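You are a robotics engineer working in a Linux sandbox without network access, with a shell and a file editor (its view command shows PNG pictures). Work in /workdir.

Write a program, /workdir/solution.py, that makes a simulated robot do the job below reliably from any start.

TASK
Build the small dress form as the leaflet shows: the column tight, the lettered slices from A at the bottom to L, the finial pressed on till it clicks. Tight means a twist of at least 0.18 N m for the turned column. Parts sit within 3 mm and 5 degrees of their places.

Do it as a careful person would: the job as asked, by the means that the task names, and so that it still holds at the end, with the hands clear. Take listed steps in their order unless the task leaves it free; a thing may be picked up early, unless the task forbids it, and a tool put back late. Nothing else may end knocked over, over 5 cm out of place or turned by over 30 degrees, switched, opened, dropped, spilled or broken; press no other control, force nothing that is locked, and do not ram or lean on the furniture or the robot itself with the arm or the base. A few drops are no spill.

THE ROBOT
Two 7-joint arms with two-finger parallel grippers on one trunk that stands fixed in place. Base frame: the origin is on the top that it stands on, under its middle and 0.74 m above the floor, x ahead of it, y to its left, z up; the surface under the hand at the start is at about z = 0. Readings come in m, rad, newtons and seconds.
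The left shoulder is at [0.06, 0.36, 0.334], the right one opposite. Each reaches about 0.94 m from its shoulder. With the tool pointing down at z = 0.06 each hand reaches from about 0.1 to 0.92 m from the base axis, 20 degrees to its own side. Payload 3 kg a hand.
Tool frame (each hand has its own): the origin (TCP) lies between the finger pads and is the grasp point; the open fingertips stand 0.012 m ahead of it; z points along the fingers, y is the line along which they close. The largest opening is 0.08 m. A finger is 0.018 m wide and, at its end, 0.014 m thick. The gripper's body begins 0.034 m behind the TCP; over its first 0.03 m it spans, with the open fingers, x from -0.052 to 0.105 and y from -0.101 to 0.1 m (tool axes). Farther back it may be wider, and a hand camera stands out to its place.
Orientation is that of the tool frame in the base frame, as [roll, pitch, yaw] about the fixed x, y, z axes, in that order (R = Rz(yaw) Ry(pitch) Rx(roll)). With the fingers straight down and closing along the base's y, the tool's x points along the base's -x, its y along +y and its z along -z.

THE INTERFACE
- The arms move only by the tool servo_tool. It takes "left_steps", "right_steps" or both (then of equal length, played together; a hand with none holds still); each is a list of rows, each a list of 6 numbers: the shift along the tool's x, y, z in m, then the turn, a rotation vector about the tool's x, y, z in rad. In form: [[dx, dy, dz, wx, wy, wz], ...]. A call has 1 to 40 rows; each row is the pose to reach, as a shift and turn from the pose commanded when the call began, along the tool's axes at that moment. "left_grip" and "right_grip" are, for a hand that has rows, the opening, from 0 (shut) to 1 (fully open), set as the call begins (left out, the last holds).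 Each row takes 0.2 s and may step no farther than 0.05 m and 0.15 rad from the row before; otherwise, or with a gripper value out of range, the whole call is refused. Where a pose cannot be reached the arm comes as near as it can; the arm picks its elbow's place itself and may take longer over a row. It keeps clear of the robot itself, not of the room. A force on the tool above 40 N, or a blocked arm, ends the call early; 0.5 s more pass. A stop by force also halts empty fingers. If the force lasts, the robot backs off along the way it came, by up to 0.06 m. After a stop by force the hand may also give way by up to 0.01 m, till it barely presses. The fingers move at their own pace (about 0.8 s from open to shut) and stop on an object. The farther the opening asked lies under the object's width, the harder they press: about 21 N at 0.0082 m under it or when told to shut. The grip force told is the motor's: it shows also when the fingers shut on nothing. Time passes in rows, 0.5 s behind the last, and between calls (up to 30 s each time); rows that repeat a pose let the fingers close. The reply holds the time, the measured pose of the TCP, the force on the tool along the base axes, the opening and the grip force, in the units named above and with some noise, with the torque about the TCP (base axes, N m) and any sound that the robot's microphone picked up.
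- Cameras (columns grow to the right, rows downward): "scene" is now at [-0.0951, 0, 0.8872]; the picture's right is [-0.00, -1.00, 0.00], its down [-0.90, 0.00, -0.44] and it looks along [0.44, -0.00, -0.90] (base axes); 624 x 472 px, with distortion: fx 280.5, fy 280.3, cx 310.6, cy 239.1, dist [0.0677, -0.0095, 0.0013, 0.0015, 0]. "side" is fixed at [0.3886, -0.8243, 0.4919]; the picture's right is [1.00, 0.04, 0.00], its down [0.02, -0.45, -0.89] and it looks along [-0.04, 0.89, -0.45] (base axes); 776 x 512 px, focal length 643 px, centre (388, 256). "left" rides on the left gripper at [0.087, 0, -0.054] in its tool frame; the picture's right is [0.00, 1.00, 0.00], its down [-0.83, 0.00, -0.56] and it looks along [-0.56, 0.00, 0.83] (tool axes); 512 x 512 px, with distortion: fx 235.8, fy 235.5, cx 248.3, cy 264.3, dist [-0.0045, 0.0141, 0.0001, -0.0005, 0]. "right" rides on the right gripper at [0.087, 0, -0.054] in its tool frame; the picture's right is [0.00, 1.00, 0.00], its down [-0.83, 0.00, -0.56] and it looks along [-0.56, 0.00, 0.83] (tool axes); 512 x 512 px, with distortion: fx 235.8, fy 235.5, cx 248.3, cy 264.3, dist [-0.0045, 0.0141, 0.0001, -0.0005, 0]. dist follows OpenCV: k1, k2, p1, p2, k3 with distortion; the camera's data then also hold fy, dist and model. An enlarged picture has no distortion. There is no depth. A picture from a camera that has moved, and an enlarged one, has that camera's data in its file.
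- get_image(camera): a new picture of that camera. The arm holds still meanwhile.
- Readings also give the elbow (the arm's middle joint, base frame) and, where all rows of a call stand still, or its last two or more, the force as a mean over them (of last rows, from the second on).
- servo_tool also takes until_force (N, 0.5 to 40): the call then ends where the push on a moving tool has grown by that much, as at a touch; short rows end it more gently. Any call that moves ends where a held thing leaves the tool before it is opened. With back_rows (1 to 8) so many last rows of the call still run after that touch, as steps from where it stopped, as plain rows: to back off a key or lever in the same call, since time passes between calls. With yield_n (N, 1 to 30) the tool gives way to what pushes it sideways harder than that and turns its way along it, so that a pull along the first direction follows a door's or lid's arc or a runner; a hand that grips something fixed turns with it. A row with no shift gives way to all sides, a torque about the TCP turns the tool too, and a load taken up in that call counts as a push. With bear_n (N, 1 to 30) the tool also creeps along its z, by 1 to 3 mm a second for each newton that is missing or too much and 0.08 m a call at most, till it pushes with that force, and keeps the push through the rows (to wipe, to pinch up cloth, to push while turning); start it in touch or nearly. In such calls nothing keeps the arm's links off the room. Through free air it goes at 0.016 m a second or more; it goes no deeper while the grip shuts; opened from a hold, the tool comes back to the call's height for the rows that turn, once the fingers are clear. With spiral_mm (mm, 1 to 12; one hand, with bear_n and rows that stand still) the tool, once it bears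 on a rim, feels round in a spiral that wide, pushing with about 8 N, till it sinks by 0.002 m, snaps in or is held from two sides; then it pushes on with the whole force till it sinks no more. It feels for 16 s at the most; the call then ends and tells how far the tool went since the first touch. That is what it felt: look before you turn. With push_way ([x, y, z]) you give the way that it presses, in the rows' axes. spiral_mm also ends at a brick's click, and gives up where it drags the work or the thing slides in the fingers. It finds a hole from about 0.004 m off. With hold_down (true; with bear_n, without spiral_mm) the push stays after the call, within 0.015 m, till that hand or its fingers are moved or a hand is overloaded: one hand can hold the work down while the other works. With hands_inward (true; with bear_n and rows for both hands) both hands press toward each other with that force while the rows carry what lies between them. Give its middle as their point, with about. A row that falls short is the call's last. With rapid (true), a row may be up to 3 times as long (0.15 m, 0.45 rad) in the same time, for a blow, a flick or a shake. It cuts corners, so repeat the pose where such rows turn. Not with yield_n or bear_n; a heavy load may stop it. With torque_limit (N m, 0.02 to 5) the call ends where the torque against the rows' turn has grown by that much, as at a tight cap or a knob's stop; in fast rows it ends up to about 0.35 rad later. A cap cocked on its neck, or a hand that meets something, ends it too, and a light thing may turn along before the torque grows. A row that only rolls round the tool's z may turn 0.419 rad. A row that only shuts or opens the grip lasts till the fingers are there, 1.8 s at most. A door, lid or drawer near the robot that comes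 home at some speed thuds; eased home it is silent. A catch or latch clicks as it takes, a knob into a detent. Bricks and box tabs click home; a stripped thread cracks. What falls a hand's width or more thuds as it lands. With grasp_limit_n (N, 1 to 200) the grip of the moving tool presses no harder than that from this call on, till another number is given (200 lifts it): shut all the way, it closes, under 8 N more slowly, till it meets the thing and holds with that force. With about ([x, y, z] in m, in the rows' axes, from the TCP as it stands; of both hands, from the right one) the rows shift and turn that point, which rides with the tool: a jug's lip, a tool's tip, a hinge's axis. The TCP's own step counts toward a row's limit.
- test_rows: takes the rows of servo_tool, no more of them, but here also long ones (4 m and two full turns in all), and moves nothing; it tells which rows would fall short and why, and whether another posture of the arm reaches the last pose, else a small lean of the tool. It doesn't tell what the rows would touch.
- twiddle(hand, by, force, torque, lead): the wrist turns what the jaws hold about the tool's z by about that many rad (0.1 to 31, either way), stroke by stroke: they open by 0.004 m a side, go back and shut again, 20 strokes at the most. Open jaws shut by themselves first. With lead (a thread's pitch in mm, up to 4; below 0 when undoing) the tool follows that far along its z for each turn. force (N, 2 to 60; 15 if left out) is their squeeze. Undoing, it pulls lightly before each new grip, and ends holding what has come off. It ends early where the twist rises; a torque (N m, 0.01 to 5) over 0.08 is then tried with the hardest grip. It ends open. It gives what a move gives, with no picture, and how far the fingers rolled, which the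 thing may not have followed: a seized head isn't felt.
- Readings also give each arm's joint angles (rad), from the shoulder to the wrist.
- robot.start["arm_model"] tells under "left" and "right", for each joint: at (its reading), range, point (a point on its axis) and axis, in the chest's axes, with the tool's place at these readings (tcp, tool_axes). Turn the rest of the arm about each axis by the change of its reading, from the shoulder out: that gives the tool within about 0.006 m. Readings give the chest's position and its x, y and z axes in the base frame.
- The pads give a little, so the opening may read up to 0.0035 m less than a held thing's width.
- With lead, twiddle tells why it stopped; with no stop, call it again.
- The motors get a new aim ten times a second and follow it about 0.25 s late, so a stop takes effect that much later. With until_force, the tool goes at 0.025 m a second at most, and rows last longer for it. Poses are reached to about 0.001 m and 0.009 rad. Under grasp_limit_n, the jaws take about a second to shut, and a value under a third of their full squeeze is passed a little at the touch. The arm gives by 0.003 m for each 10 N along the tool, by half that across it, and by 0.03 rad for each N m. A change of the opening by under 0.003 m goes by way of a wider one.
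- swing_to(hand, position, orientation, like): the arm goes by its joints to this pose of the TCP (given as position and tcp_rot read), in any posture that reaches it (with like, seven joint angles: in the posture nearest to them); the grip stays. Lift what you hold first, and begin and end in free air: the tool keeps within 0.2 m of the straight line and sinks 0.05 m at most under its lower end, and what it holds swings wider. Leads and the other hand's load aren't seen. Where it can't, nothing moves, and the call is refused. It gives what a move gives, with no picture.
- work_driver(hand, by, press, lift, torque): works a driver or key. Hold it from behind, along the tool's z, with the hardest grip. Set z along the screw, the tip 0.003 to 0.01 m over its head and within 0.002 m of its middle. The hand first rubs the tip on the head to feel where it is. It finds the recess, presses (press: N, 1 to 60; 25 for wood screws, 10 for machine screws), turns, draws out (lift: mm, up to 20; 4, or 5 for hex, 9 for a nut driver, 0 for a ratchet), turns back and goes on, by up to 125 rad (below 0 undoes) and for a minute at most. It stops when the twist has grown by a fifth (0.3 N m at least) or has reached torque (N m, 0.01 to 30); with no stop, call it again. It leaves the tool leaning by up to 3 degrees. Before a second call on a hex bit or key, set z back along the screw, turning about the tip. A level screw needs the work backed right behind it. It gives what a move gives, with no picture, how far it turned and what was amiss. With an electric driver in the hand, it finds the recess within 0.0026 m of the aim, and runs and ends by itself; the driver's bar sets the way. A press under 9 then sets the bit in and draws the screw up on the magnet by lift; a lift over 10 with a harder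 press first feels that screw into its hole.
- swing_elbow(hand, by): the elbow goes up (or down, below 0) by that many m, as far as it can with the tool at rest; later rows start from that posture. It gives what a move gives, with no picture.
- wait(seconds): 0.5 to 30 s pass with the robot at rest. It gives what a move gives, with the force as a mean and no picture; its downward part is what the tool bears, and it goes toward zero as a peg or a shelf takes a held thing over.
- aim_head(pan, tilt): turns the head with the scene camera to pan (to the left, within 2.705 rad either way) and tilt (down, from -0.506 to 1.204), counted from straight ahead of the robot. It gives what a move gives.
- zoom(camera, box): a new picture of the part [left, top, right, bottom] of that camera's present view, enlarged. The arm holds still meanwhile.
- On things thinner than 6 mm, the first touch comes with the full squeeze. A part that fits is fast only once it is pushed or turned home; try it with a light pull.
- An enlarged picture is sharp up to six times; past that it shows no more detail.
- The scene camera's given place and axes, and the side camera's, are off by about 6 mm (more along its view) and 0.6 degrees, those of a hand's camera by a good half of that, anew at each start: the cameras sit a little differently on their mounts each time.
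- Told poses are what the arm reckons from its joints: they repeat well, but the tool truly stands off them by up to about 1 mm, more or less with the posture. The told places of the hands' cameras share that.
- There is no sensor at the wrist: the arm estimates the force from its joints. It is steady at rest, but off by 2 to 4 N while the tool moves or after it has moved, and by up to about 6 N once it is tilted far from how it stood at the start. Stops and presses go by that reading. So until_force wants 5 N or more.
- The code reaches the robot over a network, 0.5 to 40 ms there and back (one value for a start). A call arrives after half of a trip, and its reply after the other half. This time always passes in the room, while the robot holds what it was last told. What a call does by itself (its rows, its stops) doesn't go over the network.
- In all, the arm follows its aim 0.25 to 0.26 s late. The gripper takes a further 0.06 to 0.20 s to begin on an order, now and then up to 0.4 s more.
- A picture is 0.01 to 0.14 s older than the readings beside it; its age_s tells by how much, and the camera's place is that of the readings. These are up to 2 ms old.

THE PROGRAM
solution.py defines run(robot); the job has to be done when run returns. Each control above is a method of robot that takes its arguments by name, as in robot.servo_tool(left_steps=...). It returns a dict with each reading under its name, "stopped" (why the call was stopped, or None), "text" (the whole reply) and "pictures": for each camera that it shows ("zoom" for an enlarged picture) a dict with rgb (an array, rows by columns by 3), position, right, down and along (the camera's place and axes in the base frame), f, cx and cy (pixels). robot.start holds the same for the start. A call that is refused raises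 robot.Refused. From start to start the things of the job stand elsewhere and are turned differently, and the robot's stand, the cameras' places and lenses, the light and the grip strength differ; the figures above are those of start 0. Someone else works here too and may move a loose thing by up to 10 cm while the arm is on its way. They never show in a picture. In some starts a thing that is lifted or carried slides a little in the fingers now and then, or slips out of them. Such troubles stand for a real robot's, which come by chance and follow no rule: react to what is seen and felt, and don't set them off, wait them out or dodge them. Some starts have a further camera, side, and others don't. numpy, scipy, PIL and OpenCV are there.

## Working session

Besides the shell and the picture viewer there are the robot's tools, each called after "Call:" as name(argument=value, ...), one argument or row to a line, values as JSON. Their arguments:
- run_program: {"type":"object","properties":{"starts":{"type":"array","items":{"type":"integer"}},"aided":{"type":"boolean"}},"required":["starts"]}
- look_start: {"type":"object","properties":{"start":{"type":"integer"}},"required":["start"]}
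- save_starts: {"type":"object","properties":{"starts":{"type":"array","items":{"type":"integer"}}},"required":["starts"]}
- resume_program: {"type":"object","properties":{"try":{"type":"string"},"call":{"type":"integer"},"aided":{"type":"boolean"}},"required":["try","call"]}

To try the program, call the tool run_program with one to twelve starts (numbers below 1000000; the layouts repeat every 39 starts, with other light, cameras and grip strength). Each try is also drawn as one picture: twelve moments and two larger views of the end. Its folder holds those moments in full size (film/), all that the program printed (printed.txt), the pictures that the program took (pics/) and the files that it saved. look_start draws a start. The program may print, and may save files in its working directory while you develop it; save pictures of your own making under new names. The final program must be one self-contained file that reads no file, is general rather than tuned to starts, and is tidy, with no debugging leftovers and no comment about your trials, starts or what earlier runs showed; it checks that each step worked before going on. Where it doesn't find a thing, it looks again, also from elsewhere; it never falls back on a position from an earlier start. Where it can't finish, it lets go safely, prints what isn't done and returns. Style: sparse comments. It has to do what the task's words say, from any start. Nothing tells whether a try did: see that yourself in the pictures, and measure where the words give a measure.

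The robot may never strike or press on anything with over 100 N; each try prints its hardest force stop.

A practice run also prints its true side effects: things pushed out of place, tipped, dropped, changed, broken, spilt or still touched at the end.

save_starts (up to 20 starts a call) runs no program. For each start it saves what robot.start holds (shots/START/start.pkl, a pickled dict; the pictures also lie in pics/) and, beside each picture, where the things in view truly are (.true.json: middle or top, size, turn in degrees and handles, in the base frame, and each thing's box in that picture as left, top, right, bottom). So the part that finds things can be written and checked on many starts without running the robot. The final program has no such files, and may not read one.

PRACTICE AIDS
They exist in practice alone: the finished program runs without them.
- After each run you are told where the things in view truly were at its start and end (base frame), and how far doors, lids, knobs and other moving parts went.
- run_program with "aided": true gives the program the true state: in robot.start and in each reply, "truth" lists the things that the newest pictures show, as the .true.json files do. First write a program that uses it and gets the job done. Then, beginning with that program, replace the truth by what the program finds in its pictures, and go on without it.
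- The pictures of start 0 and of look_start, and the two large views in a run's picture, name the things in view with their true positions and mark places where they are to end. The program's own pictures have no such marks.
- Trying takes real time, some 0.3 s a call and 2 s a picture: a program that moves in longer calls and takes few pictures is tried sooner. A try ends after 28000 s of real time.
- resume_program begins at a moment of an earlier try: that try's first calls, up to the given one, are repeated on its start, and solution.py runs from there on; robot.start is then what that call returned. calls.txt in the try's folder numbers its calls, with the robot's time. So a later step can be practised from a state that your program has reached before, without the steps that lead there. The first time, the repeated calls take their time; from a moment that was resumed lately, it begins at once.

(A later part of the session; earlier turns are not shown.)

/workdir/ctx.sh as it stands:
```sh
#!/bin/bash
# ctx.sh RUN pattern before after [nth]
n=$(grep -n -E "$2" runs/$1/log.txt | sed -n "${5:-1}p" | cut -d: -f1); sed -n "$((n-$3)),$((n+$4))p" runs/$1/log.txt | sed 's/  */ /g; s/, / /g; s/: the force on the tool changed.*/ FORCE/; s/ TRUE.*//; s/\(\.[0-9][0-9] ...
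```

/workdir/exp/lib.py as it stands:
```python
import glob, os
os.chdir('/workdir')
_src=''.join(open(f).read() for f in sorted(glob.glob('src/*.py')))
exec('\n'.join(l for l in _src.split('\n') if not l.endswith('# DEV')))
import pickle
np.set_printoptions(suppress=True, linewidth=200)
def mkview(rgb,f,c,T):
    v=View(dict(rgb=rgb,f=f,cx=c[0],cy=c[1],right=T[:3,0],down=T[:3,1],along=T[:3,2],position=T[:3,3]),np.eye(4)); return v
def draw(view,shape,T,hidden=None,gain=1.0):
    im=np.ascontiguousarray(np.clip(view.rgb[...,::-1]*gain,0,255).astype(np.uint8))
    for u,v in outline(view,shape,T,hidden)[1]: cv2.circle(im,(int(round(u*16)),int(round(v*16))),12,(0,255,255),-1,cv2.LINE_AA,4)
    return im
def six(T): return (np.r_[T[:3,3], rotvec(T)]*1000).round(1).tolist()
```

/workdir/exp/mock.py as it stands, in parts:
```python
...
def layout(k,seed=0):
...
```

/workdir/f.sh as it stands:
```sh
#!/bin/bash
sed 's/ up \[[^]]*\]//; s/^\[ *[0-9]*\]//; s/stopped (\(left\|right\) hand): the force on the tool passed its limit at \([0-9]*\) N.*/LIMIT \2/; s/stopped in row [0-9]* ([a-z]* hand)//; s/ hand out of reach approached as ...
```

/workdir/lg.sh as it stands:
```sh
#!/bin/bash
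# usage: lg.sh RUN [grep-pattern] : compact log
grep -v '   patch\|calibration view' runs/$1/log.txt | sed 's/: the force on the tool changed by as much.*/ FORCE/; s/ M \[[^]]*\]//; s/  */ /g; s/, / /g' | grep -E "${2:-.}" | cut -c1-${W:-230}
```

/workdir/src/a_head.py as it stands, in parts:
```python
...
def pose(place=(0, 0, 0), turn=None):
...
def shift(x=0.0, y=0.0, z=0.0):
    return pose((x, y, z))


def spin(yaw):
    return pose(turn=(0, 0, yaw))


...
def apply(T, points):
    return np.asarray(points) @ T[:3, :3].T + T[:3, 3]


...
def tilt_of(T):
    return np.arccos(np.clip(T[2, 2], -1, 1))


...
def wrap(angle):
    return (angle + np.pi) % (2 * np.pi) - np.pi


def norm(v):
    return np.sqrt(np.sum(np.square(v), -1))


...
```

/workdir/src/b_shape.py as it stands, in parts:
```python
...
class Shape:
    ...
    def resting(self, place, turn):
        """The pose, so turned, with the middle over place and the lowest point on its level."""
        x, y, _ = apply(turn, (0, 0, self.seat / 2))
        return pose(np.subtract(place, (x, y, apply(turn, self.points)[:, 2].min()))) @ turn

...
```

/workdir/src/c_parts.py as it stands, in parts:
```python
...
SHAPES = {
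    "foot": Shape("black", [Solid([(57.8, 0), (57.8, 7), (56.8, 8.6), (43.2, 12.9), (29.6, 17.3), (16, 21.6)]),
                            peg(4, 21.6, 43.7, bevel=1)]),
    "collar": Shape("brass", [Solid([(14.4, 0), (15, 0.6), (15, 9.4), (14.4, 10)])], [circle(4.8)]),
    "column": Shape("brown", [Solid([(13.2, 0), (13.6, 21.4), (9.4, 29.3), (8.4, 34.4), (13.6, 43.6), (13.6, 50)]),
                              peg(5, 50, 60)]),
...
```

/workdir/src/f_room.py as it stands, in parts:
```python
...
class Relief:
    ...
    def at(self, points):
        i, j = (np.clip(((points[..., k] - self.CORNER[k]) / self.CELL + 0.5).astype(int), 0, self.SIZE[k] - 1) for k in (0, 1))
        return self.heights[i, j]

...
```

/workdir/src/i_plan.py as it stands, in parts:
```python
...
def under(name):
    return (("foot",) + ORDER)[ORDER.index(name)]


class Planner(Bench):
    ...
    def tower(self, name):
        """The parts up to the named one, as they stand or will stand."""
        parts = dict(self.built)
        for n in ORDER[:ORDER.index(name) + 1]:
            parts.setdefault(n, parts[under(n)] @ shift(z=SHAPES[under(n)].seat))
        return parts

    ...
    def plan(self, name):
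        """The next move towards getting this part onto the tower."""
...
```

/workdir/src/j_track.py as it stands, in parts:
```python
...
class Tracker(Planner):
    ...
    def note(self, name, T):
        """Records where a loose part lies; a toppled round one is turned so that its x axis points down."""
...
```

Call:
run_program(
  starts=[45,48,50,51,52,53,55,56,57,58,59,61],
)

```text
start 45: the program ran to its end; ended at 714 s after 630 calls; force stops 0; side effects: none; picture: runs/022_start45/film.png
truly, at the start (base frame, m): form foot middle [0.354, 0.446, 0.022], turned -95.0 degrees; column collar middle [0.279, 0.3, 0.005], turned 86.0 degrees; hip plate middle [0.49, 0.446, 0.011], turned -76.0 degrees; form slice middle [0.373, 0.576, 0.01], turned -87.0 degrees; form slice middle [0.221, 0.15, 0.01], turned -98.0 degrees; form slice middle [0.184, 0.74, 0.01], turned 1.0 degrees; form slice middle [0.373, 0.276, 0.01], turned -165.0 degrees; form slice middle [0.481, 0.688, 0.01], turned 153.0 degrees; form slice middle [0.521, 0.169, 0.01], turned 48.0 degrees; form slice middle [0.483, 0.601, 0.01], turned 98.0 degrees; form slice middle [0.157, 0.249, 0.01], turned -13.0 degrees; form slice middle [0.318, 0.681, 0.01], turned 19.0 degrees; form slice middle [0.359, 0.166, 0.01], turned -21.0 degrees; form slice middle [0.137, 0.562, 0.01], turned 146.0 degrees; form slice middle [0.463, 0.257, 0.011], turned -114.0 degrees; form neck middle [0.272, 0.871, 0.019], turned -86.0 degrees
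truly, at the end (base frame, m): form foot middle [0.355, 0.446, 0.022], turned -93.0 degrees; column collar middle [0.355, 0.446, 0.027], turned 127.0 degrees; hip plate middle [0.355, 0.445, 0.092], turned -135.0 degrees; form slice middle [0.356, 0.445, 0.106], turned -135.0 degrees; form slice middle [0.356, 0.445, 0.119], turned -135.0 degrees; form slice middle [0.356, 0.445, 0.132], turned -135.0 degrees; form slice middle [0.355, 0.446, 0.145], turned -135.0 degrees; form slice middle [0.354, 0.447, 0.158], turned -135.0 degrees; form slice middle [0.354, 0.448, 0.171], turned -135.0 degrees; form slice middle [0.354, 0.448, 0.184], turned -135.0 degrees; form slice middle [0.353, 0.449, 0.197], turned -135.0 degrees; form slice middle [0.351, 0.45, 0.21], turned -135.0 degrees; form slice middle [0.353, 0.448, 0.223], turned -135.0 degrees; form slice middle [0.355, 0.446, 0.236], turned -135.0 degrees; form slice middle [0.356, 0.445, 0.25], turned -135.0 degrees; form neck middle [0.355, 0.446, 0.271], turned -131.0 degrees
T: C has moved or fallen
T: I has moved or fallen
The dress form is built.
real 1454 cpu 50

start 48: the program ran to its end; ended at 588 s after 507 calls; force stops 0; side effects: none; picture: runs/022_start48/film.png
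truly, at the start (base frame, m): form foot middle [0.357, 0.042, 0.022], turned -94.0 degrees; column collar middle [0.289, 0.207, 0.005], turned -150.0 degrees; hip plate middle [0.484, 0.001, 0.011], turned -90.0 degrees; form slice middle [0.375, 0.172, 0.01], turned -93.0 degrees; form slice middle [0.242, -0.249, 0.01], turned -136.0 degrees; form slice middle [0.257, 0.311, 0.01], turned -118.0 degrees; form slice middle [0.339, -0.108, 0.01], turned -16.0 degrees; form slice middle [0.463, 0.333, 0.01], turned 170.0 degrees; form slice middle [0.559, -0.248, 0.01], turned 76.0 degrees; form slice middle [0.478, 0.158, 0.01], turned 165.0 degrees; form slice middle [0.149, -0.103, 0.01], turned 139.0 degrees; form slice middle [0.356, 0.334, 0.01], turned 115.0 degrees; form slice middle [0.396, -0.252, 0.01], turned -47.0 degrees; form slice middle [0.208, 0.112, 0.01], turned -105.0 degrees; form slice middle [0.483, -0.11, 0.011], turned 63.0 degrees; form neck middle [0.13, 0.143, 0.019], turned -136.0 degrees
truly, at the end (base frame, m): form foot middle [0.358, 0.042, 0.022], turned -95.0 degrees; column collar middle [0.358, 0.042, 0.027], turned -161.0 degrees; hip plate middle [0.358, 0.041, 0.092], turned -157.0 degrees; form slice middle [0.358, 0.041, 0.106], turned -157.0 degrees; form slice middle [0.359, 0.04, 0.119], turned -157.0 degrees; form slice middle [0.359, 0.041, 0.132], turned -157.0 degrees; form slice middle [0.358, 0.041, 0.145], turned -158.0 degrees; form slice middle [0.357, 0.043, 0.158], turned -158.0 degrees; form slice middle [0.357, 0.043, 0.171], turned -158.0 degrees; form slice middle [0.357, 0.044, 0.184], turned -158.0 degrees; form slice middle [0.357, 0.045, 0.197], turned -158.0 degrees; form slice middle [0.357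, 0.048, 0.21], turned -158.0 degrees; form slice middle [0.358, 0.045, 0.223], turned -158.0 degrees; form slice middle [0.359, 0.042, 0.236], turned -158.0 degrees; form slice middle [0.359, 0.041, 0.25], turned -158.0 degrees; form neck middle [0.358, 0.042, 0.271], turned -152.0 degrees
T: it found no way there; nothing moved
T: it found no way there; nothing moved
The dress form is built.
real 1264 cpu 40

start 50: the program ran to its end; ended at 619 s after 525 calls; force stops 0; side effects: none; picture: runs/022_start50/film.png
truly, at the start (base frame, m): form foot middle [0.337, -0.024, 0.022], turned -90.0 degrees; column collar middle [0.232, 0.032, 0.005], turned -11.0 degrees; hip plate middle [0.45, 0.018, 0.011], turned -87.0 degrees; form slice middle [0.324, 0.115, 0.01], turned -45.0 degrees; form slice middle [0.113, -0.239, 0.01], turned -8.0 degrees; form slice middle [0.189, 0.269, 0.01], turned -38.0 degrees; form slice middle [0.346, -0.164, 0.01], turned -89.0 degrees; form slice middle [0.492, 0.324, 0.01], turned 28.0 degrees; form slice middle [0.448, -0.315, 0.01], turned -94.0 degrees; form slice middle [0.439, 0.144, 0.01], turned 71.0 degrees; form slice middle [0.251, -0.226, 0.01], turned 78.0 degrees; form slice middle [0.297, 0.247, 0.01], turned -84.0 degrees; form slice middle [0.354, -0.309, 0.01], turned -134.0 degrees; form slice middle [0.144, 0.066, 0.01], turned 27.0 degrees; form slice middle [0.422, -0.21, 0.011], turned -6.0 degrees; form neck middle [0.395, 0.253, 0.019], turned -51.0 degrees
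truly, at the end (base frame, m): form foot middle [0.336, -0.025, 0.022], turned -85.0 degrees; column collar middle [0.336, -0.025, 0.027], turned 10.0 degrees; hip plate middle [0.336, -0.026, 0.092], turned 180.0 degrees; form slice middle [0.337, -0.026, 0.106], turned -180.0 degrees; form slice middle [0.337, -0.027, 0.119], turned -180.0 degrees; form slice middle [0.336, -0.026, 0.132], turned 180.0 degrees; form slice middle [0.337, -0.025, 0.145], turned -180.0 degrees; form slice middle [0.337, -0.024, 0.158], turned -179.0 degrees; form slice middle [0.337, -0.023, 0.171], turned -179.0 degrees; form slice middle [0.337, -0.022, 0.184], turned -179.0 degrees; form slice middle [0.337, -0.021, 0.197], turned -179.0 degrees; form slice middle [0.337, -0.019, 0.21], turned -179.0 degrees; form slice middle [0.337, -0.022, 0.223], turned -179.0 degrees; form slice middle [0.337, -0.025, 0.236], turned -179.0 degrees; form slice middle [0.337, -0.025, 0.25], turned -179.0 degrees; form neck middle [0.337, -0.024, 0.271], turned -54.0 degrees
T: hip has moved or fallen
The dress form is built.
real 1300 cpu 40

start 51: the program ran to its end; ended at 593 s after 523 calls; force stops 0; side effects: none; picture: runs/022_start51/film.png
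truly, at the start (base frame, m): form foot middle [0.387, -0.094, 0.022], turned 101.0 degrees; column collar middle [0.177, 0.119, 0.005], turned -81.0 degrees; hip plate middle [0.502, -0.067, 0.011], turned -92.0 degrees; form slice middle [0.395, 0.101, 0.01], turned 124.0 degrees; form slice middle [0.249, -0.371, 0.01], turned 41.0 degrees; form slice middle [0.175, 0.213, 0.01], turned 16.0 degrees; form slice middle [0.375, -0.263, 0.01], turned -9.0 degrees; form slice middle [0.633, 0.231, 0.01], turned -142.0 degrees; form slice middle [0.569, -0.392, 0.01], turned 90.0 degrees; form slice middle [0.492, 0.048, 0.01], turned -69.0 degrees; form slice middle [0.187, -0.206, 0.01], turned -8.0 degrees; form slice middle [0.287, 0.241, 0.01], turned 9.0 degrees; form slice middle [0.388, -0.364, 0.01], turned 162.0 degrees; form slice middle [0.226, -0.026, 0.01], turned -95.0 degrees; form slice middle [0.483, -0.296, 0.011], turned 71.0 degrees; form neck middle [0.449, 0.293, 0.019], turned 100.0 degrees
truly, at the end (base frame, m): form foot middle [0.387, -0.094, 0.022], turned 109.0 degrees; column collar middle [0.387, -0.094, 0.027], turned -121.0 degrees; hip plate middle [0.387, -0.095, 0.092], turned -158.0 degrees; form slice middle [0.387, -0.095, 0.106], turned -158.0 degrees; form slice middle [0.387, -0.096, 0.119], turned -158.0 degrees; form slice middle [0.387, -0.095, 0.132], turned -157.0 degrees; form slice middle [0.387, -0.094, 0.145], turned -157.0 degrees; form slice middle [0.386, -0.092, 0.158], turned -157.0 degrees; form slice middle [0.386, -0.092, 0.171], turned -157.0 degrees; form slice middle [0.386, -0.092, 0.184], turned -157.0 degrees; form slice middle [0.386, -0.091, 0.197], turned -157.0 degrees; form slice middle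 [0.385, -0.089, 0.21], turned -157.0 degrees; form slice middle [0.387, -0.091, 0.223], turned -157.0 degrees; form slice middle [0.388, -0.094, 0.236], turned -157.0 degrees; form slice middle [0.388, -0.094, 0.25], turned -157.0 degrees; form neck middle [0.388, -0.093, 0.271], turned 85.0 degrees
The dress form is built.
real 1269 cpu 39

start 52: the program ran to its end; ended at 651 s after 534 calls; force stops 0; side effects: none; picture: runs/022_start52/film.png
truly, at the start (base frame, m): form foot middle [0.372, -0.056, 0.022], turned -85.0 degrees; column collar middle [0.123, 0.079, 0.005], turned 77.0 degrees; hip plate middle [0.482, 0.023, 0.011], turned 95.0 degrees; form slice middle [0.376, 0.074, 0.01], turned -88.0 degrees; form slice middle [0.186, -0.288, 0.01], turned 163.0 degrees; form slice middle [0.299, 0.217, 0.01], turned -58.0 degrees; form slice middle [0.375, -0.158, 0.01], turned -179.0 degrees; form slice middle [0.541, 0.258, 0.01], turned -164.0 degrees; form slice middle [0.445, -0.28, 0.01], turned -73.0 degrees; form slice middle [0.395, 0.202, 0.01], turned 116.0 degrees; form slice middle [0.196, -0.11, 0.01], turned 102.0 degrees; form slice middle [0.403, 0.329, 0.01], turned 152.0 degrees; form slice middle [0.308, -0.244, 0.01], turned -80.0 degrees; form slice middle [0.224, 0.1, 0.01], turned 7.0 degrees; form slice middle [0.484, -0.108, 0.011], turned 97.0 degrees; form neck middle [0.189, 0.0, 0.019], turned 114.0 degrees
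truly, at the end (base frame, m): form foot middle [0.372, -0.057, 0.022], turned -84.0 degrees; column collar middle [0.372, -0.057, 0.027], turned 65.0 degrees; hip plate middle [0.372, -0.059, 0.092], turned 180.0 degrees; form slice middle [0.372, -0.059, 0.106], turned 180.0 degrees; form slice middle [0.371, -0.06, 0.119], turned -180.0 degrees; form slice middle [0.372, -0.059, 0.132], turned -180.0 degrees; form slice middle [0.372, -0.057, 0.145], turned -180.0 degrees; form slice middle [0.372, -0.056, 0.158], turned -180.0 degrees; form slice middle [0.372, -0.056, 0.171], turned -180.0 degrees; form slice middle [0.372, -0.055, 0.184], turned -180.0 degrees; form slice middle [0.372, -0.055, 0.197], turned -180.0 degrees; form slice middle [0.372, -0.052, 0.21], turned -180.0 degrees; form slice middle [0.372, -0.055, 0.223], turned -180.0 degrees; form slice middle [0.372, -0.058, 0.236], turned -180.0 degrees; form slice middle [0.372, -0.058, 0.25], turned -180.0 degrees; form neck middle [0.373, -0.057, 0.271], turned 93.0 degrees
The dress form is built.
real 1326 cpu 41

start 53: the program ran to its end; ended at 660 s after 566 calls; force stops 0; side effects: none; picture: runs/022_start53/film.png
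truly, at the start (base frame, m): form foot middle [0.348, 0.014, 0.022], turned -97.0 degrees; column collar middle [0.103, 0.164, 0.005], turned -105.0 degrees; hip plate middle [0.478, -0.006, 0.011], turned -93.0 degrees; form slice middle [0.321, 0.142, 0.01], turned 85.0 degrees; form slice middle [0.313, -0.254, 0.01], turned -71.0 degrees; form slice middle [0.246, 0.383, 0.01], turned -155.0 degrees; form slice middle [0.387, -0.108, 0.01], turned -23.0 degrees; form slice middle [0.452, 0.243, 0.01], turned -3.0 degrees; form slice middle [0.532, -0.304, 0.01], turned -54.0 degrees; form slice middle [0.468, 0.132, 0.01], turned -22.0 degrees; form slice middle [0.174, -0.146, 0.01], turned -106.0 degrees; form slice middle [0.349, 0.274, 0.01], turned -92.0 degrees; form slice middle [0.426, -0.267, 0.01], turned 168.0 degrees; form slice middle [0.202, 0.079, 0.01], turned 158.0 degrees; form slice middle [0.474, -0.149, 0.011], turned -109.0 degrees; form neck middle [0.09, 0.221, 0.019], turned -48.0 degrees
truly, at the end (base frame, m): form foot middle [0.349, 0.014, 0.022], turned -94.0 degrees; column collar middle [0.349, 0.013, 0.027], turned -138.0 degrees; hip plate middle [0.349, 0.015, 0.092], turned -23.0 degrees; form slice middle [0.349, 0.015, 0.106], turned -23.0 degrees; form slice middle [0.35, 0.015, 0.119], turned -23.0 degrees; form slice middle [0.35, 0.014, 0.132], turned -23.0 degrees; form slice middle [0.35, 0.013, 0.145], turned -23.0 degrees; form slice middle [0.35, 0.012, 0.158], turned -22.0 degrees; form slice middle [0.35, 0.012, 0.171], turned -22.0 degrees; form slice middle [0.349, 0.012, 0.184], turned -22.0 degrees; form slice middle [0.349, 0.011, 0.197], turned -22.0 degrees; form slice middle [0.348, 0.009, 0.21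], turned -22.0 degrees; form slice middle [0.349, 0.011, 0.223], turned -23.0 degrees; form slice middle [0.35, 0.014, 0.236], turned -22.0 degrees; form slice middle [0.35, 0.015, 0.25], turned -22.0 degrees; form neck middle [0.349, 0.014, 0.271], turned -15.0 degrees
T: it found no way there; nothing moved
The dress form is built.
real 1347 cpu 45

start 55: the program ran to its end; ended at 168 s after 127 calls; force stops 0; side effects: none; picture: runs/022_start55/film.png
truly, at the start (base frame, m): form foot middle [0.348, -0.1, 0.022], turned -88.0 degrees; column collar middle [0.201, -0.08, 0.005], turned -177.0 degrees; hip plate middle [0.478, -0.16, 0.011], turned -104.0 degrees; form slice middle [0.373, 0.029, 0.01], turned -34.0 degrees; form slice middle [0.282, -0.497, 0.01], turned 121.0 degrees; form slice middle [0.171, 0.111, 0.01], turned 161.0 degrees; form slice middle [0.389, -0.222, 0.01], turned -95.0 degrees; form slice middle [0.439, 0.141, 0.01], turned -76.0 degrees; form slice middle [0.547, -0.433, 0.01], turned 93.0 degrees; form slice middle [0.467, 0.005, 0.01], turned -80.0 degrees; form slice middle [0.268, -0.258, 0.01], turned 127.0 degrees; form slice middle [0.336, 0.16, 0.01], turned -4.0 degrees; form slice middle [0.339, -0.362, 0.01], turned -98.0 degrees; form slice middle [0.148, -0.015, 0.01], turned -17.0 degrees; form slice middle [0.417, -0.327, 0.011], turned -57.0 degrees; form neck middle [0.612, 0.139, 0.019], turned -19.0 degrees
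truly, at the end (base frame, m): form foot middle [0.348, -0.1, 0.022], turned -88.0 degrees; column collar middle [0.306, -0.077, 0.016], turned 173.0 degrees; hip plate middle [0.478, -0.16, 0.011], turned -104.0 degrees; form slice middle [0.238, 0.177, 0.01], turned 0.0 degrees; form slice middle [0.282, -0.497, 0.01], turned 121.0 degrees; form slice middle [0.171, 0.111, 0.01], turned 161.0 degrees; form slice middle [0.389, -0.222, 0.01], turned -95.0 degrees; form slice middle [0.439, 0.141, 0.01], turned -76.0 degrees; form slice middle [0.547, -0.433, 0.01], turned 93.0 degrees; form slice middle [0.467, 0.005, 0.01], turned -80.0 degrees; form slice middle [0.268, -0.258, 0.01], turned 127.0 degrees; form slice middle [0.336, 0.16, 0.01], turned -4.0 degrees; form slice middle [0.339, -0.362, 0.01], turned -98.0 degrees; form slice middle [0.148, -0.015, 0.01], turned -17.0 degrees; form slice middle [0.417, -0.327, 0.011], turned -57.0 degrees; form neck middle [0.612, 0.139, 0.019], turned -19.0 degrees
T: collar has moved or fallen
T: no hand can get at collar
T: no hand can get at collar
T: no hand can get at collar
T: no hand can get at collar
T: no hand can get at collar
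T: no hand can get at collar
T: no hand can get at collar
T: no hand can get at collar
T: no hand can get at collar
T: no hand can get at collar
Stopped: no hand can get at collar.
Not done: collar, column, hip, A, B, C, D, E, F, G, H, I, J, K, L, neck, ring, finial
real 288 cpu 28

start 56: the program ran to its end; ended at 614 s after 527 calls; force stops 0; side effects: none; picture: runs/022_start56/film.png
truly, at the start (base frame, m): form foot middle [0.346, 0.037, 0.022], turned -85.0 degrees; column collar middle [0.274, -0.083, 0.005], turned -91.0 degrees; hip plate middle [0.483, 0.055, 0.011], turned -87.0 degrees; form slice middle [0.377, 0.162, 0.01], turned -88.0 degrees; form slice middle [0.261, -0.158, 0.01], turned -91.0 degrees; form slice middle [0.112, 0.198, 0.01], turned 89.0 degrees; form slice middle [0.368, -0.165, 0.01], turned 39.0 degrees; form slice middle [0.479, 0.264, 0.01], turned 94.0 degrees; form slice middle [0.541, -0.279, 0.01], turned -65.0 degrees; form slice middle [0.46, 0.163, 0.01], turned -35.0 degrees; form slice middle [0.158, -0.215, 0.01], turned -94.0 degrees; form slice middle [0.299, 0.267, 0.01], turned -87.0 degrees; form slice middle [0.345, -0.29, 0.01], turned 21.0 degrees; form slice middle [0.214, 0.163, 0.01], turned 115.0 degrees; form slice middle [0.459, -0.078, 0.011], turned -63.0 degrees; form neck middle [0.226, 0.385, 0.019], turned -29.0 degrees
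truly, at the end (base frame, m): form foot middle [0.346, 0.037, 0.022], turned -84.0 degrees; column collar middle [0.346, 0.037, 0.027], turned -74.0 degrees; hip plate middle [0.347, 0.039, 0.092], turned -23.0 degrees; form slice middle [0.347, 0.039, 0.106], turned -23.0 degrees; form slice middle [0.348, 0.04, 0.119], turned -23.0 degrees; form slice middle [0.347, 0.039, 0.132], turned -23.0 degrees; form slice middle [0.346, 0.038, 0.145], turned -23.0 degrees; form slice middle [0.346, 0.036, 0.158], turned -24.0 degrees; form slice middle [0.346, 0.036, 0.171], turned -24.0 degrees; form slice middle [0.346, 0.036, 0.184], turned -24.0 degrees; form slice middle [0.345, 0.035, 0.197], turned -24.0 degrees; form slice middle [0.344, 0.033, 0.21], turned -24.0 degrees; form slice middle [0.345, 0.035, 0.223], turned -24.0 degrees; form slice middle [0.346, 0.038, 0.236], turned -23.0 degrees; form slice middle [0.346, 0.038, 0.25], turned -23.0 degrees; form neck middle [0.346, 0.037, 0.271], turned 28.0 degrees
The dress form is built.
real 1270 cpu 41

start 57: the program ran to its end; ended at 600 s after 528 calls; force stops 0; side effects: none; picture: runs/022_start57/film.png
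truly, at the start (base frame, m): form foot middle [0.353, -0.049, 0.022], turned -84.0 degrees; column collar middle [0.175, -0.118, 0.005], turned 14.0 degrees; hip plate middle [0.482, -0.083, 0.011], turned 177.0 degrees; form slice middle [0.409, 0.087, 0.01], turned -79.0 degrees; form slice middle [0.27, -0.338, 0.01], turned 170.0 degrees; form slice middle [0.166, 0.208, 0.01], turned -66.0 degrees; form slice middle [0.351, -0.229, 0.01], turned -103.0 degrees; form slice middle [0.527, 0.212, 0.01], turned -134.0 degrees; form slice middle [0.535, -0.37, 0.01], turned -25.0 degrees; form slice middle [0.491, -0.006, 0.01], turned 95.0 degrees; form slice middle [0.218, -0.19, 0.01], turned -84.0 degrees; form slice middle [0.316, 0.08, 0.01], turned -75.0 degrees; form slice middle [0.392, -0.334, 0.01], turned -135.0 degrees; form slice middle [0.145, 0.04, 0.01], turned 89.0 degrees; form slice middle [0.47, -0.178, 0.011], turned -144.0 degrees; form neck middle [0.247, 0.267, 0.019], turned -38.0 degrees
truly, at the end (base frame, m): form foot middle [0.352, -0.049, 0.022], turned -82.0 degrees; column collar middle [0.352, -0.049, 0.027], turned 42.0 degrees; hip plate middle [0.352, -0.05, 0.092], turned -180.0 degrees; form slice middle [0.352, -0.05, 0.106], turned -180.0 degrees; form slice middle [0.352, -0.051, 0.119], turned -180.0 degrees; form slice middle [0.353, -0.05, 0.132], turned -180.0 degrees; form slice middle [0.353, -0.049, 0.145], turned -180.0 degrees; form slice middle [0.353, -0.047, 0.158], turned -180.0 degrees; form slice middle [0.353, -0.047, 0.171], turned -180.0 degrees; form slice middle [0.354, -0.046, 0.184], turned -180.0 degrees; form slice middle [0.354, -0.046, 0.197], turned -180.0 degrees; form slice middle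 [0.354, -0.043, 0.21], turned -179.0 degrees; form slice middle [0.354, -0.045, 0.223], turned -179.0 degrees; form slice middle [0.355, -0.049, 0.236], turned -179.0 degrees; form slice middle [0.354, -0.049, 0.25], turned -179.0 degrees; form neck middle [0.354, -0.048, 0.271], turned -57.0 degrees
The dress form is built.
real 1299 cpu 40

start 58: the program ran to its end; ended at 601 s after 524 calls; force stops 0; side effects: none; picture: runs/022_start58/film.png
truly, at the start (base frame, m): form foot middle [0.376, 0.004, 0.022], turned -90.0 degrees; column collar middle [0.276, 0.395, 0.005], turned 161.0 degrees; hip plate middle [0.486, 0.019, 0.011], turned -90.0 degrees; form slice middle [0.357, 0.158, 0.01], turned -31.0 degrees; form slice middle [0.263, -0.274, 0.01], turned 179.0 degrees; form slice middle [0.293, 0.319, 0.01], turned -160.0 degrees; form slice middle [0.362, -0.14, 0.01], turned 119.0 degrees; form slice middle [0.548, 0.349, 0.01], turned -161.0 degrees; form slice middle [0.457, -0.257, 0.01], turned -76.0 degrees; form slice middle [0.47, 0.186, 0.01], turned 166.0 degrees; form slice middle [0.275, -0.062, 0.01], turned 88.0 degrees; form slice middle [0.394, 0.34, 0.01], turned -102.0 degrees; form slice middle [0.373, -0.252, 0.01], turned -74.0 degrees; form slice middle [0.241, 0.105, 0.01], turned 80.0 degrees; form slice middle [0.467, -0.17, 0.011], turned 145.0 degrees; form neck middle [0.086, 0.168, 0.019], turned 10.0 degrees
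truly, at the end (base frame, m): form foot middle [0.377, 0.004, 0.022], turned -88.0 degrees; column collar middle [0.377, 0.004, 0.027], turned -94.0 degrees; hip plate middle [0.376, 0.003, 0.092], turned 157.0 degrees; form slice middle [0.376, 0.003, 0.106], turned 157.0 degrees; form slice middle [0.376, 0.002, 0.119], turned 157.0 degrees; form slice middle [0.377, 0.003, 0.132], turned 157.0 degrees; form slice middle [0.377, 0.004, 0.145], turned 157.0 degrees; form slice middle [0.378, 0.004, 0.158], turned 157.0 degrees; form slice middle [0.378, 0.005, 0.171], turned 156.0 degrees; form slice middle [0.378, 0.006, 0.184], turned 156.0 degrees; form slice middle [0.379, 0.006, 0.197], turned 156.0 degrees; form slice middle [0.379, 0.008, 0.21], turned 156.0 degrees; form slice middle [0.378, 0.006, 0.223], turned 156.0 degrees; form slice middle [0.377, 0.003, 0.236], turned 156.0 degrees; form slice middle [0.376, 0.003, 0.25], turned 156.0 degrees; form neck middle [0.377, 0.004, 0.271], turned 53.0 degrees
T: I has moved or fallen
T: I has moved or fallen
The dress form is built.
real 1296 cpu 39

start 59: the program ran to its end; ended at 716 s after 604 calls; force stops 0; side effects: none; picture: runs/022_start59/film.png
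truly, at the start (base frame, m): form foot middle [0.381, -0.062, 0.022], turned -93.0 degrees; column collar middle [0.167, -0.169, 0.005], turned 107.0 degrees; hip plate middle [0.166, -0.013, 0.011], turned 56.0 degrees; form slice middle [0.349, 0.069, 0.01], turned 4.0 degrees; form slice middle [0.254, -0.305, 0.01], turned -23.0 degrees; form slice middle [0.195, 0.313, 0.01], turned -178.0 degrees; form slice middle [0.398, -0.173, 0.01], turned -5.0 degrees; form slice middle [0.447, 0.179, 0.01], turned -95.0 degrees; form slice middle [0.462, -0.357, 0.01], turned 73.0 degrees; form slice middle [0.458, 0.055, 0.01], turned -99.0 degrees; form slice middle [0.269, -0.162, 0.01], turned 90.0 degrees; form slice middle [0.347, 0.236, 0.01], turned -171.0 degrees; form slice middle [0.377, -0.31, 0.01], turned -74.0 degrees; form slice middle [0.197, 0.136, 0.01], turned 8.0 degrees; form slice middle [0.484, -0.212, 0.011], turned -59.0 degrees; form neck middle [0.559, 0.289, 0.019], turned -26.0 degrees
truly, at the end (base frame, m): form foot middle [0.381, -0.062, 0.022], turned -92.0 degrees; column collar middle [0.38, -0.062, 0.027], turned 137.0 degrees; hip plate middle [0.38, -0.06, 0.092], turned 22.0 degrees; form slice middle [0.38, -0.061, 0.106], turned 22.0 degrees; form slice middle [0.38, -0.06, 0.119], turned 22.0 degrees; form slice middle [0.381, -0.061, 0.132], turned 22.0 degrees; form slice middle [0.381, -0.062, 0.145], turned 22.0 degrees; form slice middle [0.382, -0.063, 0.158], turned 22.0 degrees; form slice middle [0.382, -0.064, 0.171], turned 21.0 degrees; form slice middle [0.382, -0.064, 0.184], turned 21.0 degrees; form slice middle [0.382, -0.065, 0.197], turned 21.0 degrees; form slice middle [0.383, -0.067, 0.21],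 turned 21.0 degrees; form slice middle [0.382, -0.065, 0.223], turned 21.0 degrees; form slice middle [0.381, -0.062, 0.236], turned 22.0 degrees; form slice middle [0.38, -0.061, 0.25], turned 22.0 degrees; form neck middle [0.38, -0.062, 0.271], turned -19.0 degrees
T: G has moved or fallen
T: I has moved or fallen
T: K has moved or fallen
T: ring has moved or fallen
The dress form is built.
real 1448 cpu 47

start 61: the program ran to its end; ended at 770 s after 626 calls; force stops 0; side effects: none; picture: runs/022_start61/film.png
truly, at the start (base frame, m): form foot middle [0.372, 0.042, 0.022], turned -93.0 degrees; column collar middle [0.264, 0.026, 0.005], turned -19.0 degrees; hip plate middle [0.492, -0.004, 0.011], turned -70.0 degrees; form slice middle [0.338, 0.182, 0.01], turned -74.0 degrees; form slice middle [0.221, -0.238, 0.01], turned 103.0 degrees; form slice middle [0.263, 0.317, 0.01], turned -136.0 degrees; form slice middle [0.347, -0.09, 0.01], turned 1.0 degrees; form slice middle [0.571, 0.372, 0.01], turned -150.0 degrees; form slice middle [0.427, -0.233, 0.01], turned -176.0 degrees; form slice middle [0.432, 0.161, 0.01], turned -99.0 degrees; form slice middle [0.232, -0.081, 0.01], turned 57.0 degrees; form slice middle [0.471, 0.268, 0.01], turned -76.0 degrees; form slice middle [0.328, -0.193, 0.01], turned 152.0 degrees; form slice middle [0.207, 0.106, 0.01], turned -177.0 degrees; form slice middle [0.427, -0.159, 0.011], turned -78.0 degrees; form neck middle [0.423, 0.438, 0.019], turned -115.0 degrees
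truly, at the end (base frame, m): form foot middle [0.37, 0.043, 0.022], turned -97.0 degrees; column collar middle [0.37, 0.043, 0.027], turned -11.0 degrees; hip plate middle [0.37, 0.044, 0.092], turned 22.0 degrees; form slice middle [0.37, 0.044, 0.106], turned 22.0 degrees; form slice middle [0.37, 0.045, 0.119], turned 22.0 degrees; form slice middle [0.37, 0.044, 0.132], turned 22.0 degrees; form slice middle [0.37, 0.043, 0.145], turned 22.0 degrees; form slice middle [0.371, 0.042, 0.158], turned 22.0 degrees; form slice middle [0.371, 0.042, 0.171], turned 22.0 degrees; form slice middle [0.372, 0.041, 0.184], turned 22.0 degrees; form slice middle [0.372, 0.041, 0.197], turned 22.0 degrees; form slice middle [0.373, 0.038, 0.21], turned 22.0 degrees; form slice middle [0.371, 0.04, 0.223], turned 22.0 degrees; form slice middle [0.37, 0.043, 0.236], turned 22.0 degrees; form slice middle [0.37, 0.044, 0.25], turned 22.0 degrees; form neck middle [0.371, 0.043, 0.271], turned -173.0 degrees
T: C has moved or fallen
T: K has moved or fallen
T: K has moved or fallen
The dress form is built.
real 1521 cpu 59
```

```bash
cd /workdir && ./ctx.sh 022_start55 TROUBLE 5 12 1 | sed 's/ M \[[^]]*\]//' | cut -c1-170; grep 'measure.*collar' runs/022_start55/log.txt | tail -3 | cut -c1-140; for r in 45 48 50 53 58 59 61; do echo == $r; W=300 ./lg.sh 022_start$r 'TROUBLE|refused|replan' | grep -v 'no hand can' | ./f.sh 150; done
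```

```text
 measure 5 collar 0.69 [202.5 -81.4 0.3] yaw 62.9 moved [-0.0 -0.1 0.3 4.0 -4.1 0.0] 
 71.8 r [203.0 -81.6 15.4] yaw 1.88 gap 44.1 F [0.0 -0.5 0.1]
 72.9 r [202.9 -81.7 15.3] yaw 1.88 gap 28.5 F [0.3 0.0 -0.8]
 74.0 r [203.1 -81.7 45.3] yaw 1.88 gap 28.5 F [1.3 1.2 -2.8]
 75.4 r swing [349.3 -100.4 80.8] yaw 1.58 gap 0.0 F [-0.3 -0.7 0.7]
 TROUBLE Lost collar has moved or fallen
 missing collar
 76.1 r [349.3 -100.2 80.9] yaw 1.58 gap 0.0 F [1.3 -0.5 -0.7] : the held thing left the tool; the commanded pose is now the measured one
 STEP collar t 76.1
 78.8 r swing [420.0 -100.4 440.7] yaw -0.00 gap 0.0 F [-0.4 -0.4 -2.6]
 measure 6 collar 0.54 [305.6 -78.3 4.4] yaw 0.0 moved [-0.5 0.2 4.4 0.1 0.2 -0.0] 
 measure 7 collar 0.69 [304.0 -77.6 7.5] yaw -22.5 moved [-1.4 0.9 2.9 84.8 -52.0 -378.9] 
 STEP collar t 78.8
 82.3 r swing [166.4 -69.9 227.5] yaw -0.00 gap 0.0 F [0.9 1.0 -1.1]
 83.0 r [164.4 -77.8 207.5] yaw -0.00 gap 0.0 F [0.4 0.2 0.8]
 84.5 r [164.6 -78.0 207.2] yaw -0.00 gap 79.4 F [0.2 1.8 0.3]
 85.4 r [178.5 -78.6 227.3] yaw -0.00 gap 79.4 F [0.8 0.8 -1.8]
 88.1 r swing [459.6 -360.1 404.4] yaw 0.00 gap 79.4 F [0.4 0.1 -1.6]
[  136]    measure 5 collar 0.69 [202.5, -81.4, 0.3] yaw 62.9 up [0.002, -0.005, 1.0] moved [-0.0, -0.1, 0.3, 4.0, -4.1, 0.0] 
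[  147]    measure 6 collar 0.54 [305.6, -78.3, 4.4] yaw 0.0 up [0.0, -0.0, 1.0] moved [-0.5, 0.2, 4.4, 0.1, 0.2, -0.0] 
[  148]    measure 7 collar 0.69 [304.0, -77.6, 7.5] yaw -22.5 up [0.231, -0.073, 0.97] moved [-1.4, 0.9, 2.9, 84.8, -52.0, -378.9] 
== 45
 TROUBLE Lost C has moved or fallen
 TROUBLE Lost I has moved or fallen
== 48
 refused [256.8 310.0 53.3] yaw -117.5 [1.25 1.13 0.03 0.95 0.04 1.46 0.16] [ 0.05 0.05 0.05 0.05 0.05 -0.001]
 TROUBLE NoWay it found no way there; nothing moved
 refused [256.8 310.0 53.3] yaw 62.5 [ 1.25 1.13 0.03 0.95 0.04 1.46 -2.98] [ 0.05 0.05 0.05 0.05 0.05 -0.001]
 TROUBLE NoWay it found no way there; nothing moved
== 50
 TROUBLE Lost hip has moved or fallen
== 53
 refused [245.7 383.6 53.5] yaw 25.7 [ 1.26 1.22 0.07 0.8 0.08 1.25 -2.33] [ 0.05 0.05 0.05 0.05 0.05 -0.013]
 TROUBLE NoWay it found no way there; nothing moved
== 58
 TROUBLE Lost I has moved or fallen
 TROUBLE Lost I has moved or fallen
== 59
 TROUBLE Lost G has moved or fallen
 TROUBLE Lost I has moved or fallen
 TROUBLE Lost K has moved or fallen
 TROUBLE Lost ring has moved or fallen
== 61
 TROUBLE Lost C has moved or fallen
 TROUBLE Lost K has moved or fallen
 TROUBLE Lost K has moved or fallen
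 refused [217.1 -65.5 106.7] yaw -43.2 [ 1.08 1.11 -0.04 1.26 0.39 2.36 0.23] [0.05 0.05 0.05 0.05 0.05 0.05]
```

```bash
cd /workdir && cat > exp/land.py <<'E'
import sys; sys.path.insert(0,'/workdir/exp')
from mock import *
from scipy.optimize import linprog
def cone(b,P):
    r=norm(P[:,:2]-b.built['foot'][:2,3]); return np.where(r<0.0578,np.interp(r,[0.016,0.0568,0.0578],[0.0216,0.0086,0.007]),0)
def case(seed):
    rng=np.random.default_rng(seed); k=[0,2,5,8,9,11,12,13,17,18,19,6][seed%12]
    b=copy.copy(L(k)); b.loose=dict(b.loose); b.failed=[]
    name=rng.choice(['collar','column','hip','A','D','G','K','L','neck','ring','finial'])
    if name!='collar': b.built=b.tower(under(name))
    b.loose={n:T for n,T in b.loose.items() if n not in b.built and norm((T-b.built['foot'])[:2,3])>0.17}
    sh=SHAPES[name]; f=b.built['foot'][:3,3]
    while True:
        r=rng.uniform(0.03,0.13); a=rng.uniform(0,7); p=f*(1,1,0)+r*spin(a)[:3,0]
        over=(not sh.flat and rng.random()<0.7) or (not sh.round and rng.random()<0.25)
        T=sh.resting(p,spin(rng.uniform(0,7))@pose(turn=((0,np.pi/2,0) if sh.round else (2.9,0,0)) if over else (0,0,0)))
        P=apply(T,sh.points)
        if b.ground.at(P).max()>0 or norm(P[:,:2]-f[:2]).min()<0.017: continue
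        A=np.c_[np.ones(len(P)),P[:,:2]-p[:2]]; need=cone(b,P)-P[:,2]
        if over:
            if need.max()>0.0005: continue
        elif need.max()>0.0005:
            x=linprog([1,0,0],-A,-need,bounds=(None,None)).x
            T=pose(p+(0,0,x[0]))@pose(turn=(np.arctan(x[2]),-np.arctan(x[1]),0))@pose(-p)@T
            T=shift(z=rng.uniform(-.003,.001))@T
        break
    b.note(name,T); plan=b.plan(name)
    return (plan.arm is not None),name,over,f"{seed} L{k} {name}{' over'*over} r{r:.3f} a{wrap(a):.1f} tilt {tilt_of(T):.2f} z{T[2,3]:.3f}"
L=functools.lru_cache(None)(lambda k: layout(k)[0])
if __name__=='__main__':
    with Pool(2) as p: res=p.map(case,range(int(sys.argv[1]),int(sys.argv[2])),6)
    print(sum(r[0] for r in res),'of',len(res))
    for r in sorted(res,key=lambda r:(r[2],r[1])):
        if not r[0]: print(r[3])
E
time OMP_NUM_THREADS=1 python3 exp/land.py 0 120
```

```text
73 of 120
36 L0 D r0.070 a-0.0 tilt 0.24 z0.005
56 L17 D r0.056 a0.2 tilt 0.27 z0.008
25 L2 G r0.049 a0.7 tilt 0.33 z0.008
111 L8 G r0.047 a-2.7 tilt 0.40 z0.007
44 L17 L r0.056 a2.8 tilt 0.40 z0.008
75 L8 L r0.045 a-1.6 tilt 0.40 z0.010
81 L18 collar r0.051 a0.1 tilt 0.34 z0.009
0 L0 ring r0.057 a0.3 tilt 0.54 z0.008
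2 L5 ring r0.060 a-0.6 tilt 0.47 z0.006
26 L5 ring r0.053 a0.5 tilt 0.43 z0.009
73 L2 ring r0.060 a1.9 tilt 0.45 z0.004
80 L17 ring r0.032 a0.3 tilt 0.31 z0.016
21 L18 A over r0.091 a-1.3 tilt 2.90 z0.020
113 L11 A over r0.130 a-2.8 tilt 2.90 z0.020
92 L17 D over r0.116 a0.2 tilt 2.90 z0.020
118 L19 D over r0.124 a1.9 tilt 2.90 z0.020
119 L6 D over r0.103 a-0.6 tilt 2.90 z0.020
58 L19 G over r0.118 a1.7 tilt 2.90 z0.020
12 L0 K over r0.125 a1.3 tilt 2.90 z0.020
19 L13 K over r0.123 a1.9 tilt 2.90 z0.020
40 L9 K over r0.099 a0.3 tilt 2.90 z0.020
4 L9 L over r0.081 a0.6 tilt 2.90 z0.022
28 L9 L over r0.118 a-0.9 tilt 2.90 z0.022
104 L17 L over r0.099 a1.5 tilt 2.90 z0.022
11 L6 column over r0.123 a0.5 tilt 1.57 z0.014
30 L12 column over r0.073 a0.6 tilt 1.57 z0.014
47 L6 column over r0.105 a-3.0 tilt 1.57 z0.014
48 L0 column over r0.090 a-2.7 tilt 1.57 z0.014
79 L13 column over r0.092 a-2.7 tilt 1.57 z0.014
117 L18 column over r0.086 a-0.2 tilt 1.57 z0.014
7 L13 finial over r0.120 a-0.9 tilt 1.57 z0.008
15 L8 finial over r0.112 a2.4 tilt 1.57 z0.009
29 L11 finial over r0.081 a-2.6 tilt 1.57 z0.008
39 L8 finial over r0.084 a1.0 tilt 1.57 z0.008
55 L13 finial over r0.117 a1.5 tilt 1.57 z0.009
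66 L12 finial over r0.099 a0.5 tilt 1.57 z0.009
71 L6 finial over r0.083 a-1.0 tilt 1.57 z0.008
72 L0 finial over r0.125 a0.1 tilt 1.57 z0.009
86 L5 finial over r0.109 a0.4 tilt 1.57 z0.009
93 L18 finial over r0.084 a-3.1 tilt 1.57 z0.009
112 L9 hip over r0.114 a-0.7 tilt 2.90 z0.021
3 L8 neck over r0.073 a-2.9 tilt 1.57 z0.014
17 L11 neck over r0.130 a-0.5 tilt 1.57 z0.014
67 L13 neck over r0.073 a2.2 tilt 1.57 z0.014
83 L6 neck over r0.090 a-2.9 tilt 1.57 z0.014
91 L13 neck over r0.121 a-0.5 tilt 1.57 z0.014
100 L9 neck over r0.090 a2.0 tilt 1.57 z0.014
real	0m52.463s
user	1m38.879s
sys	0m2.252s
```

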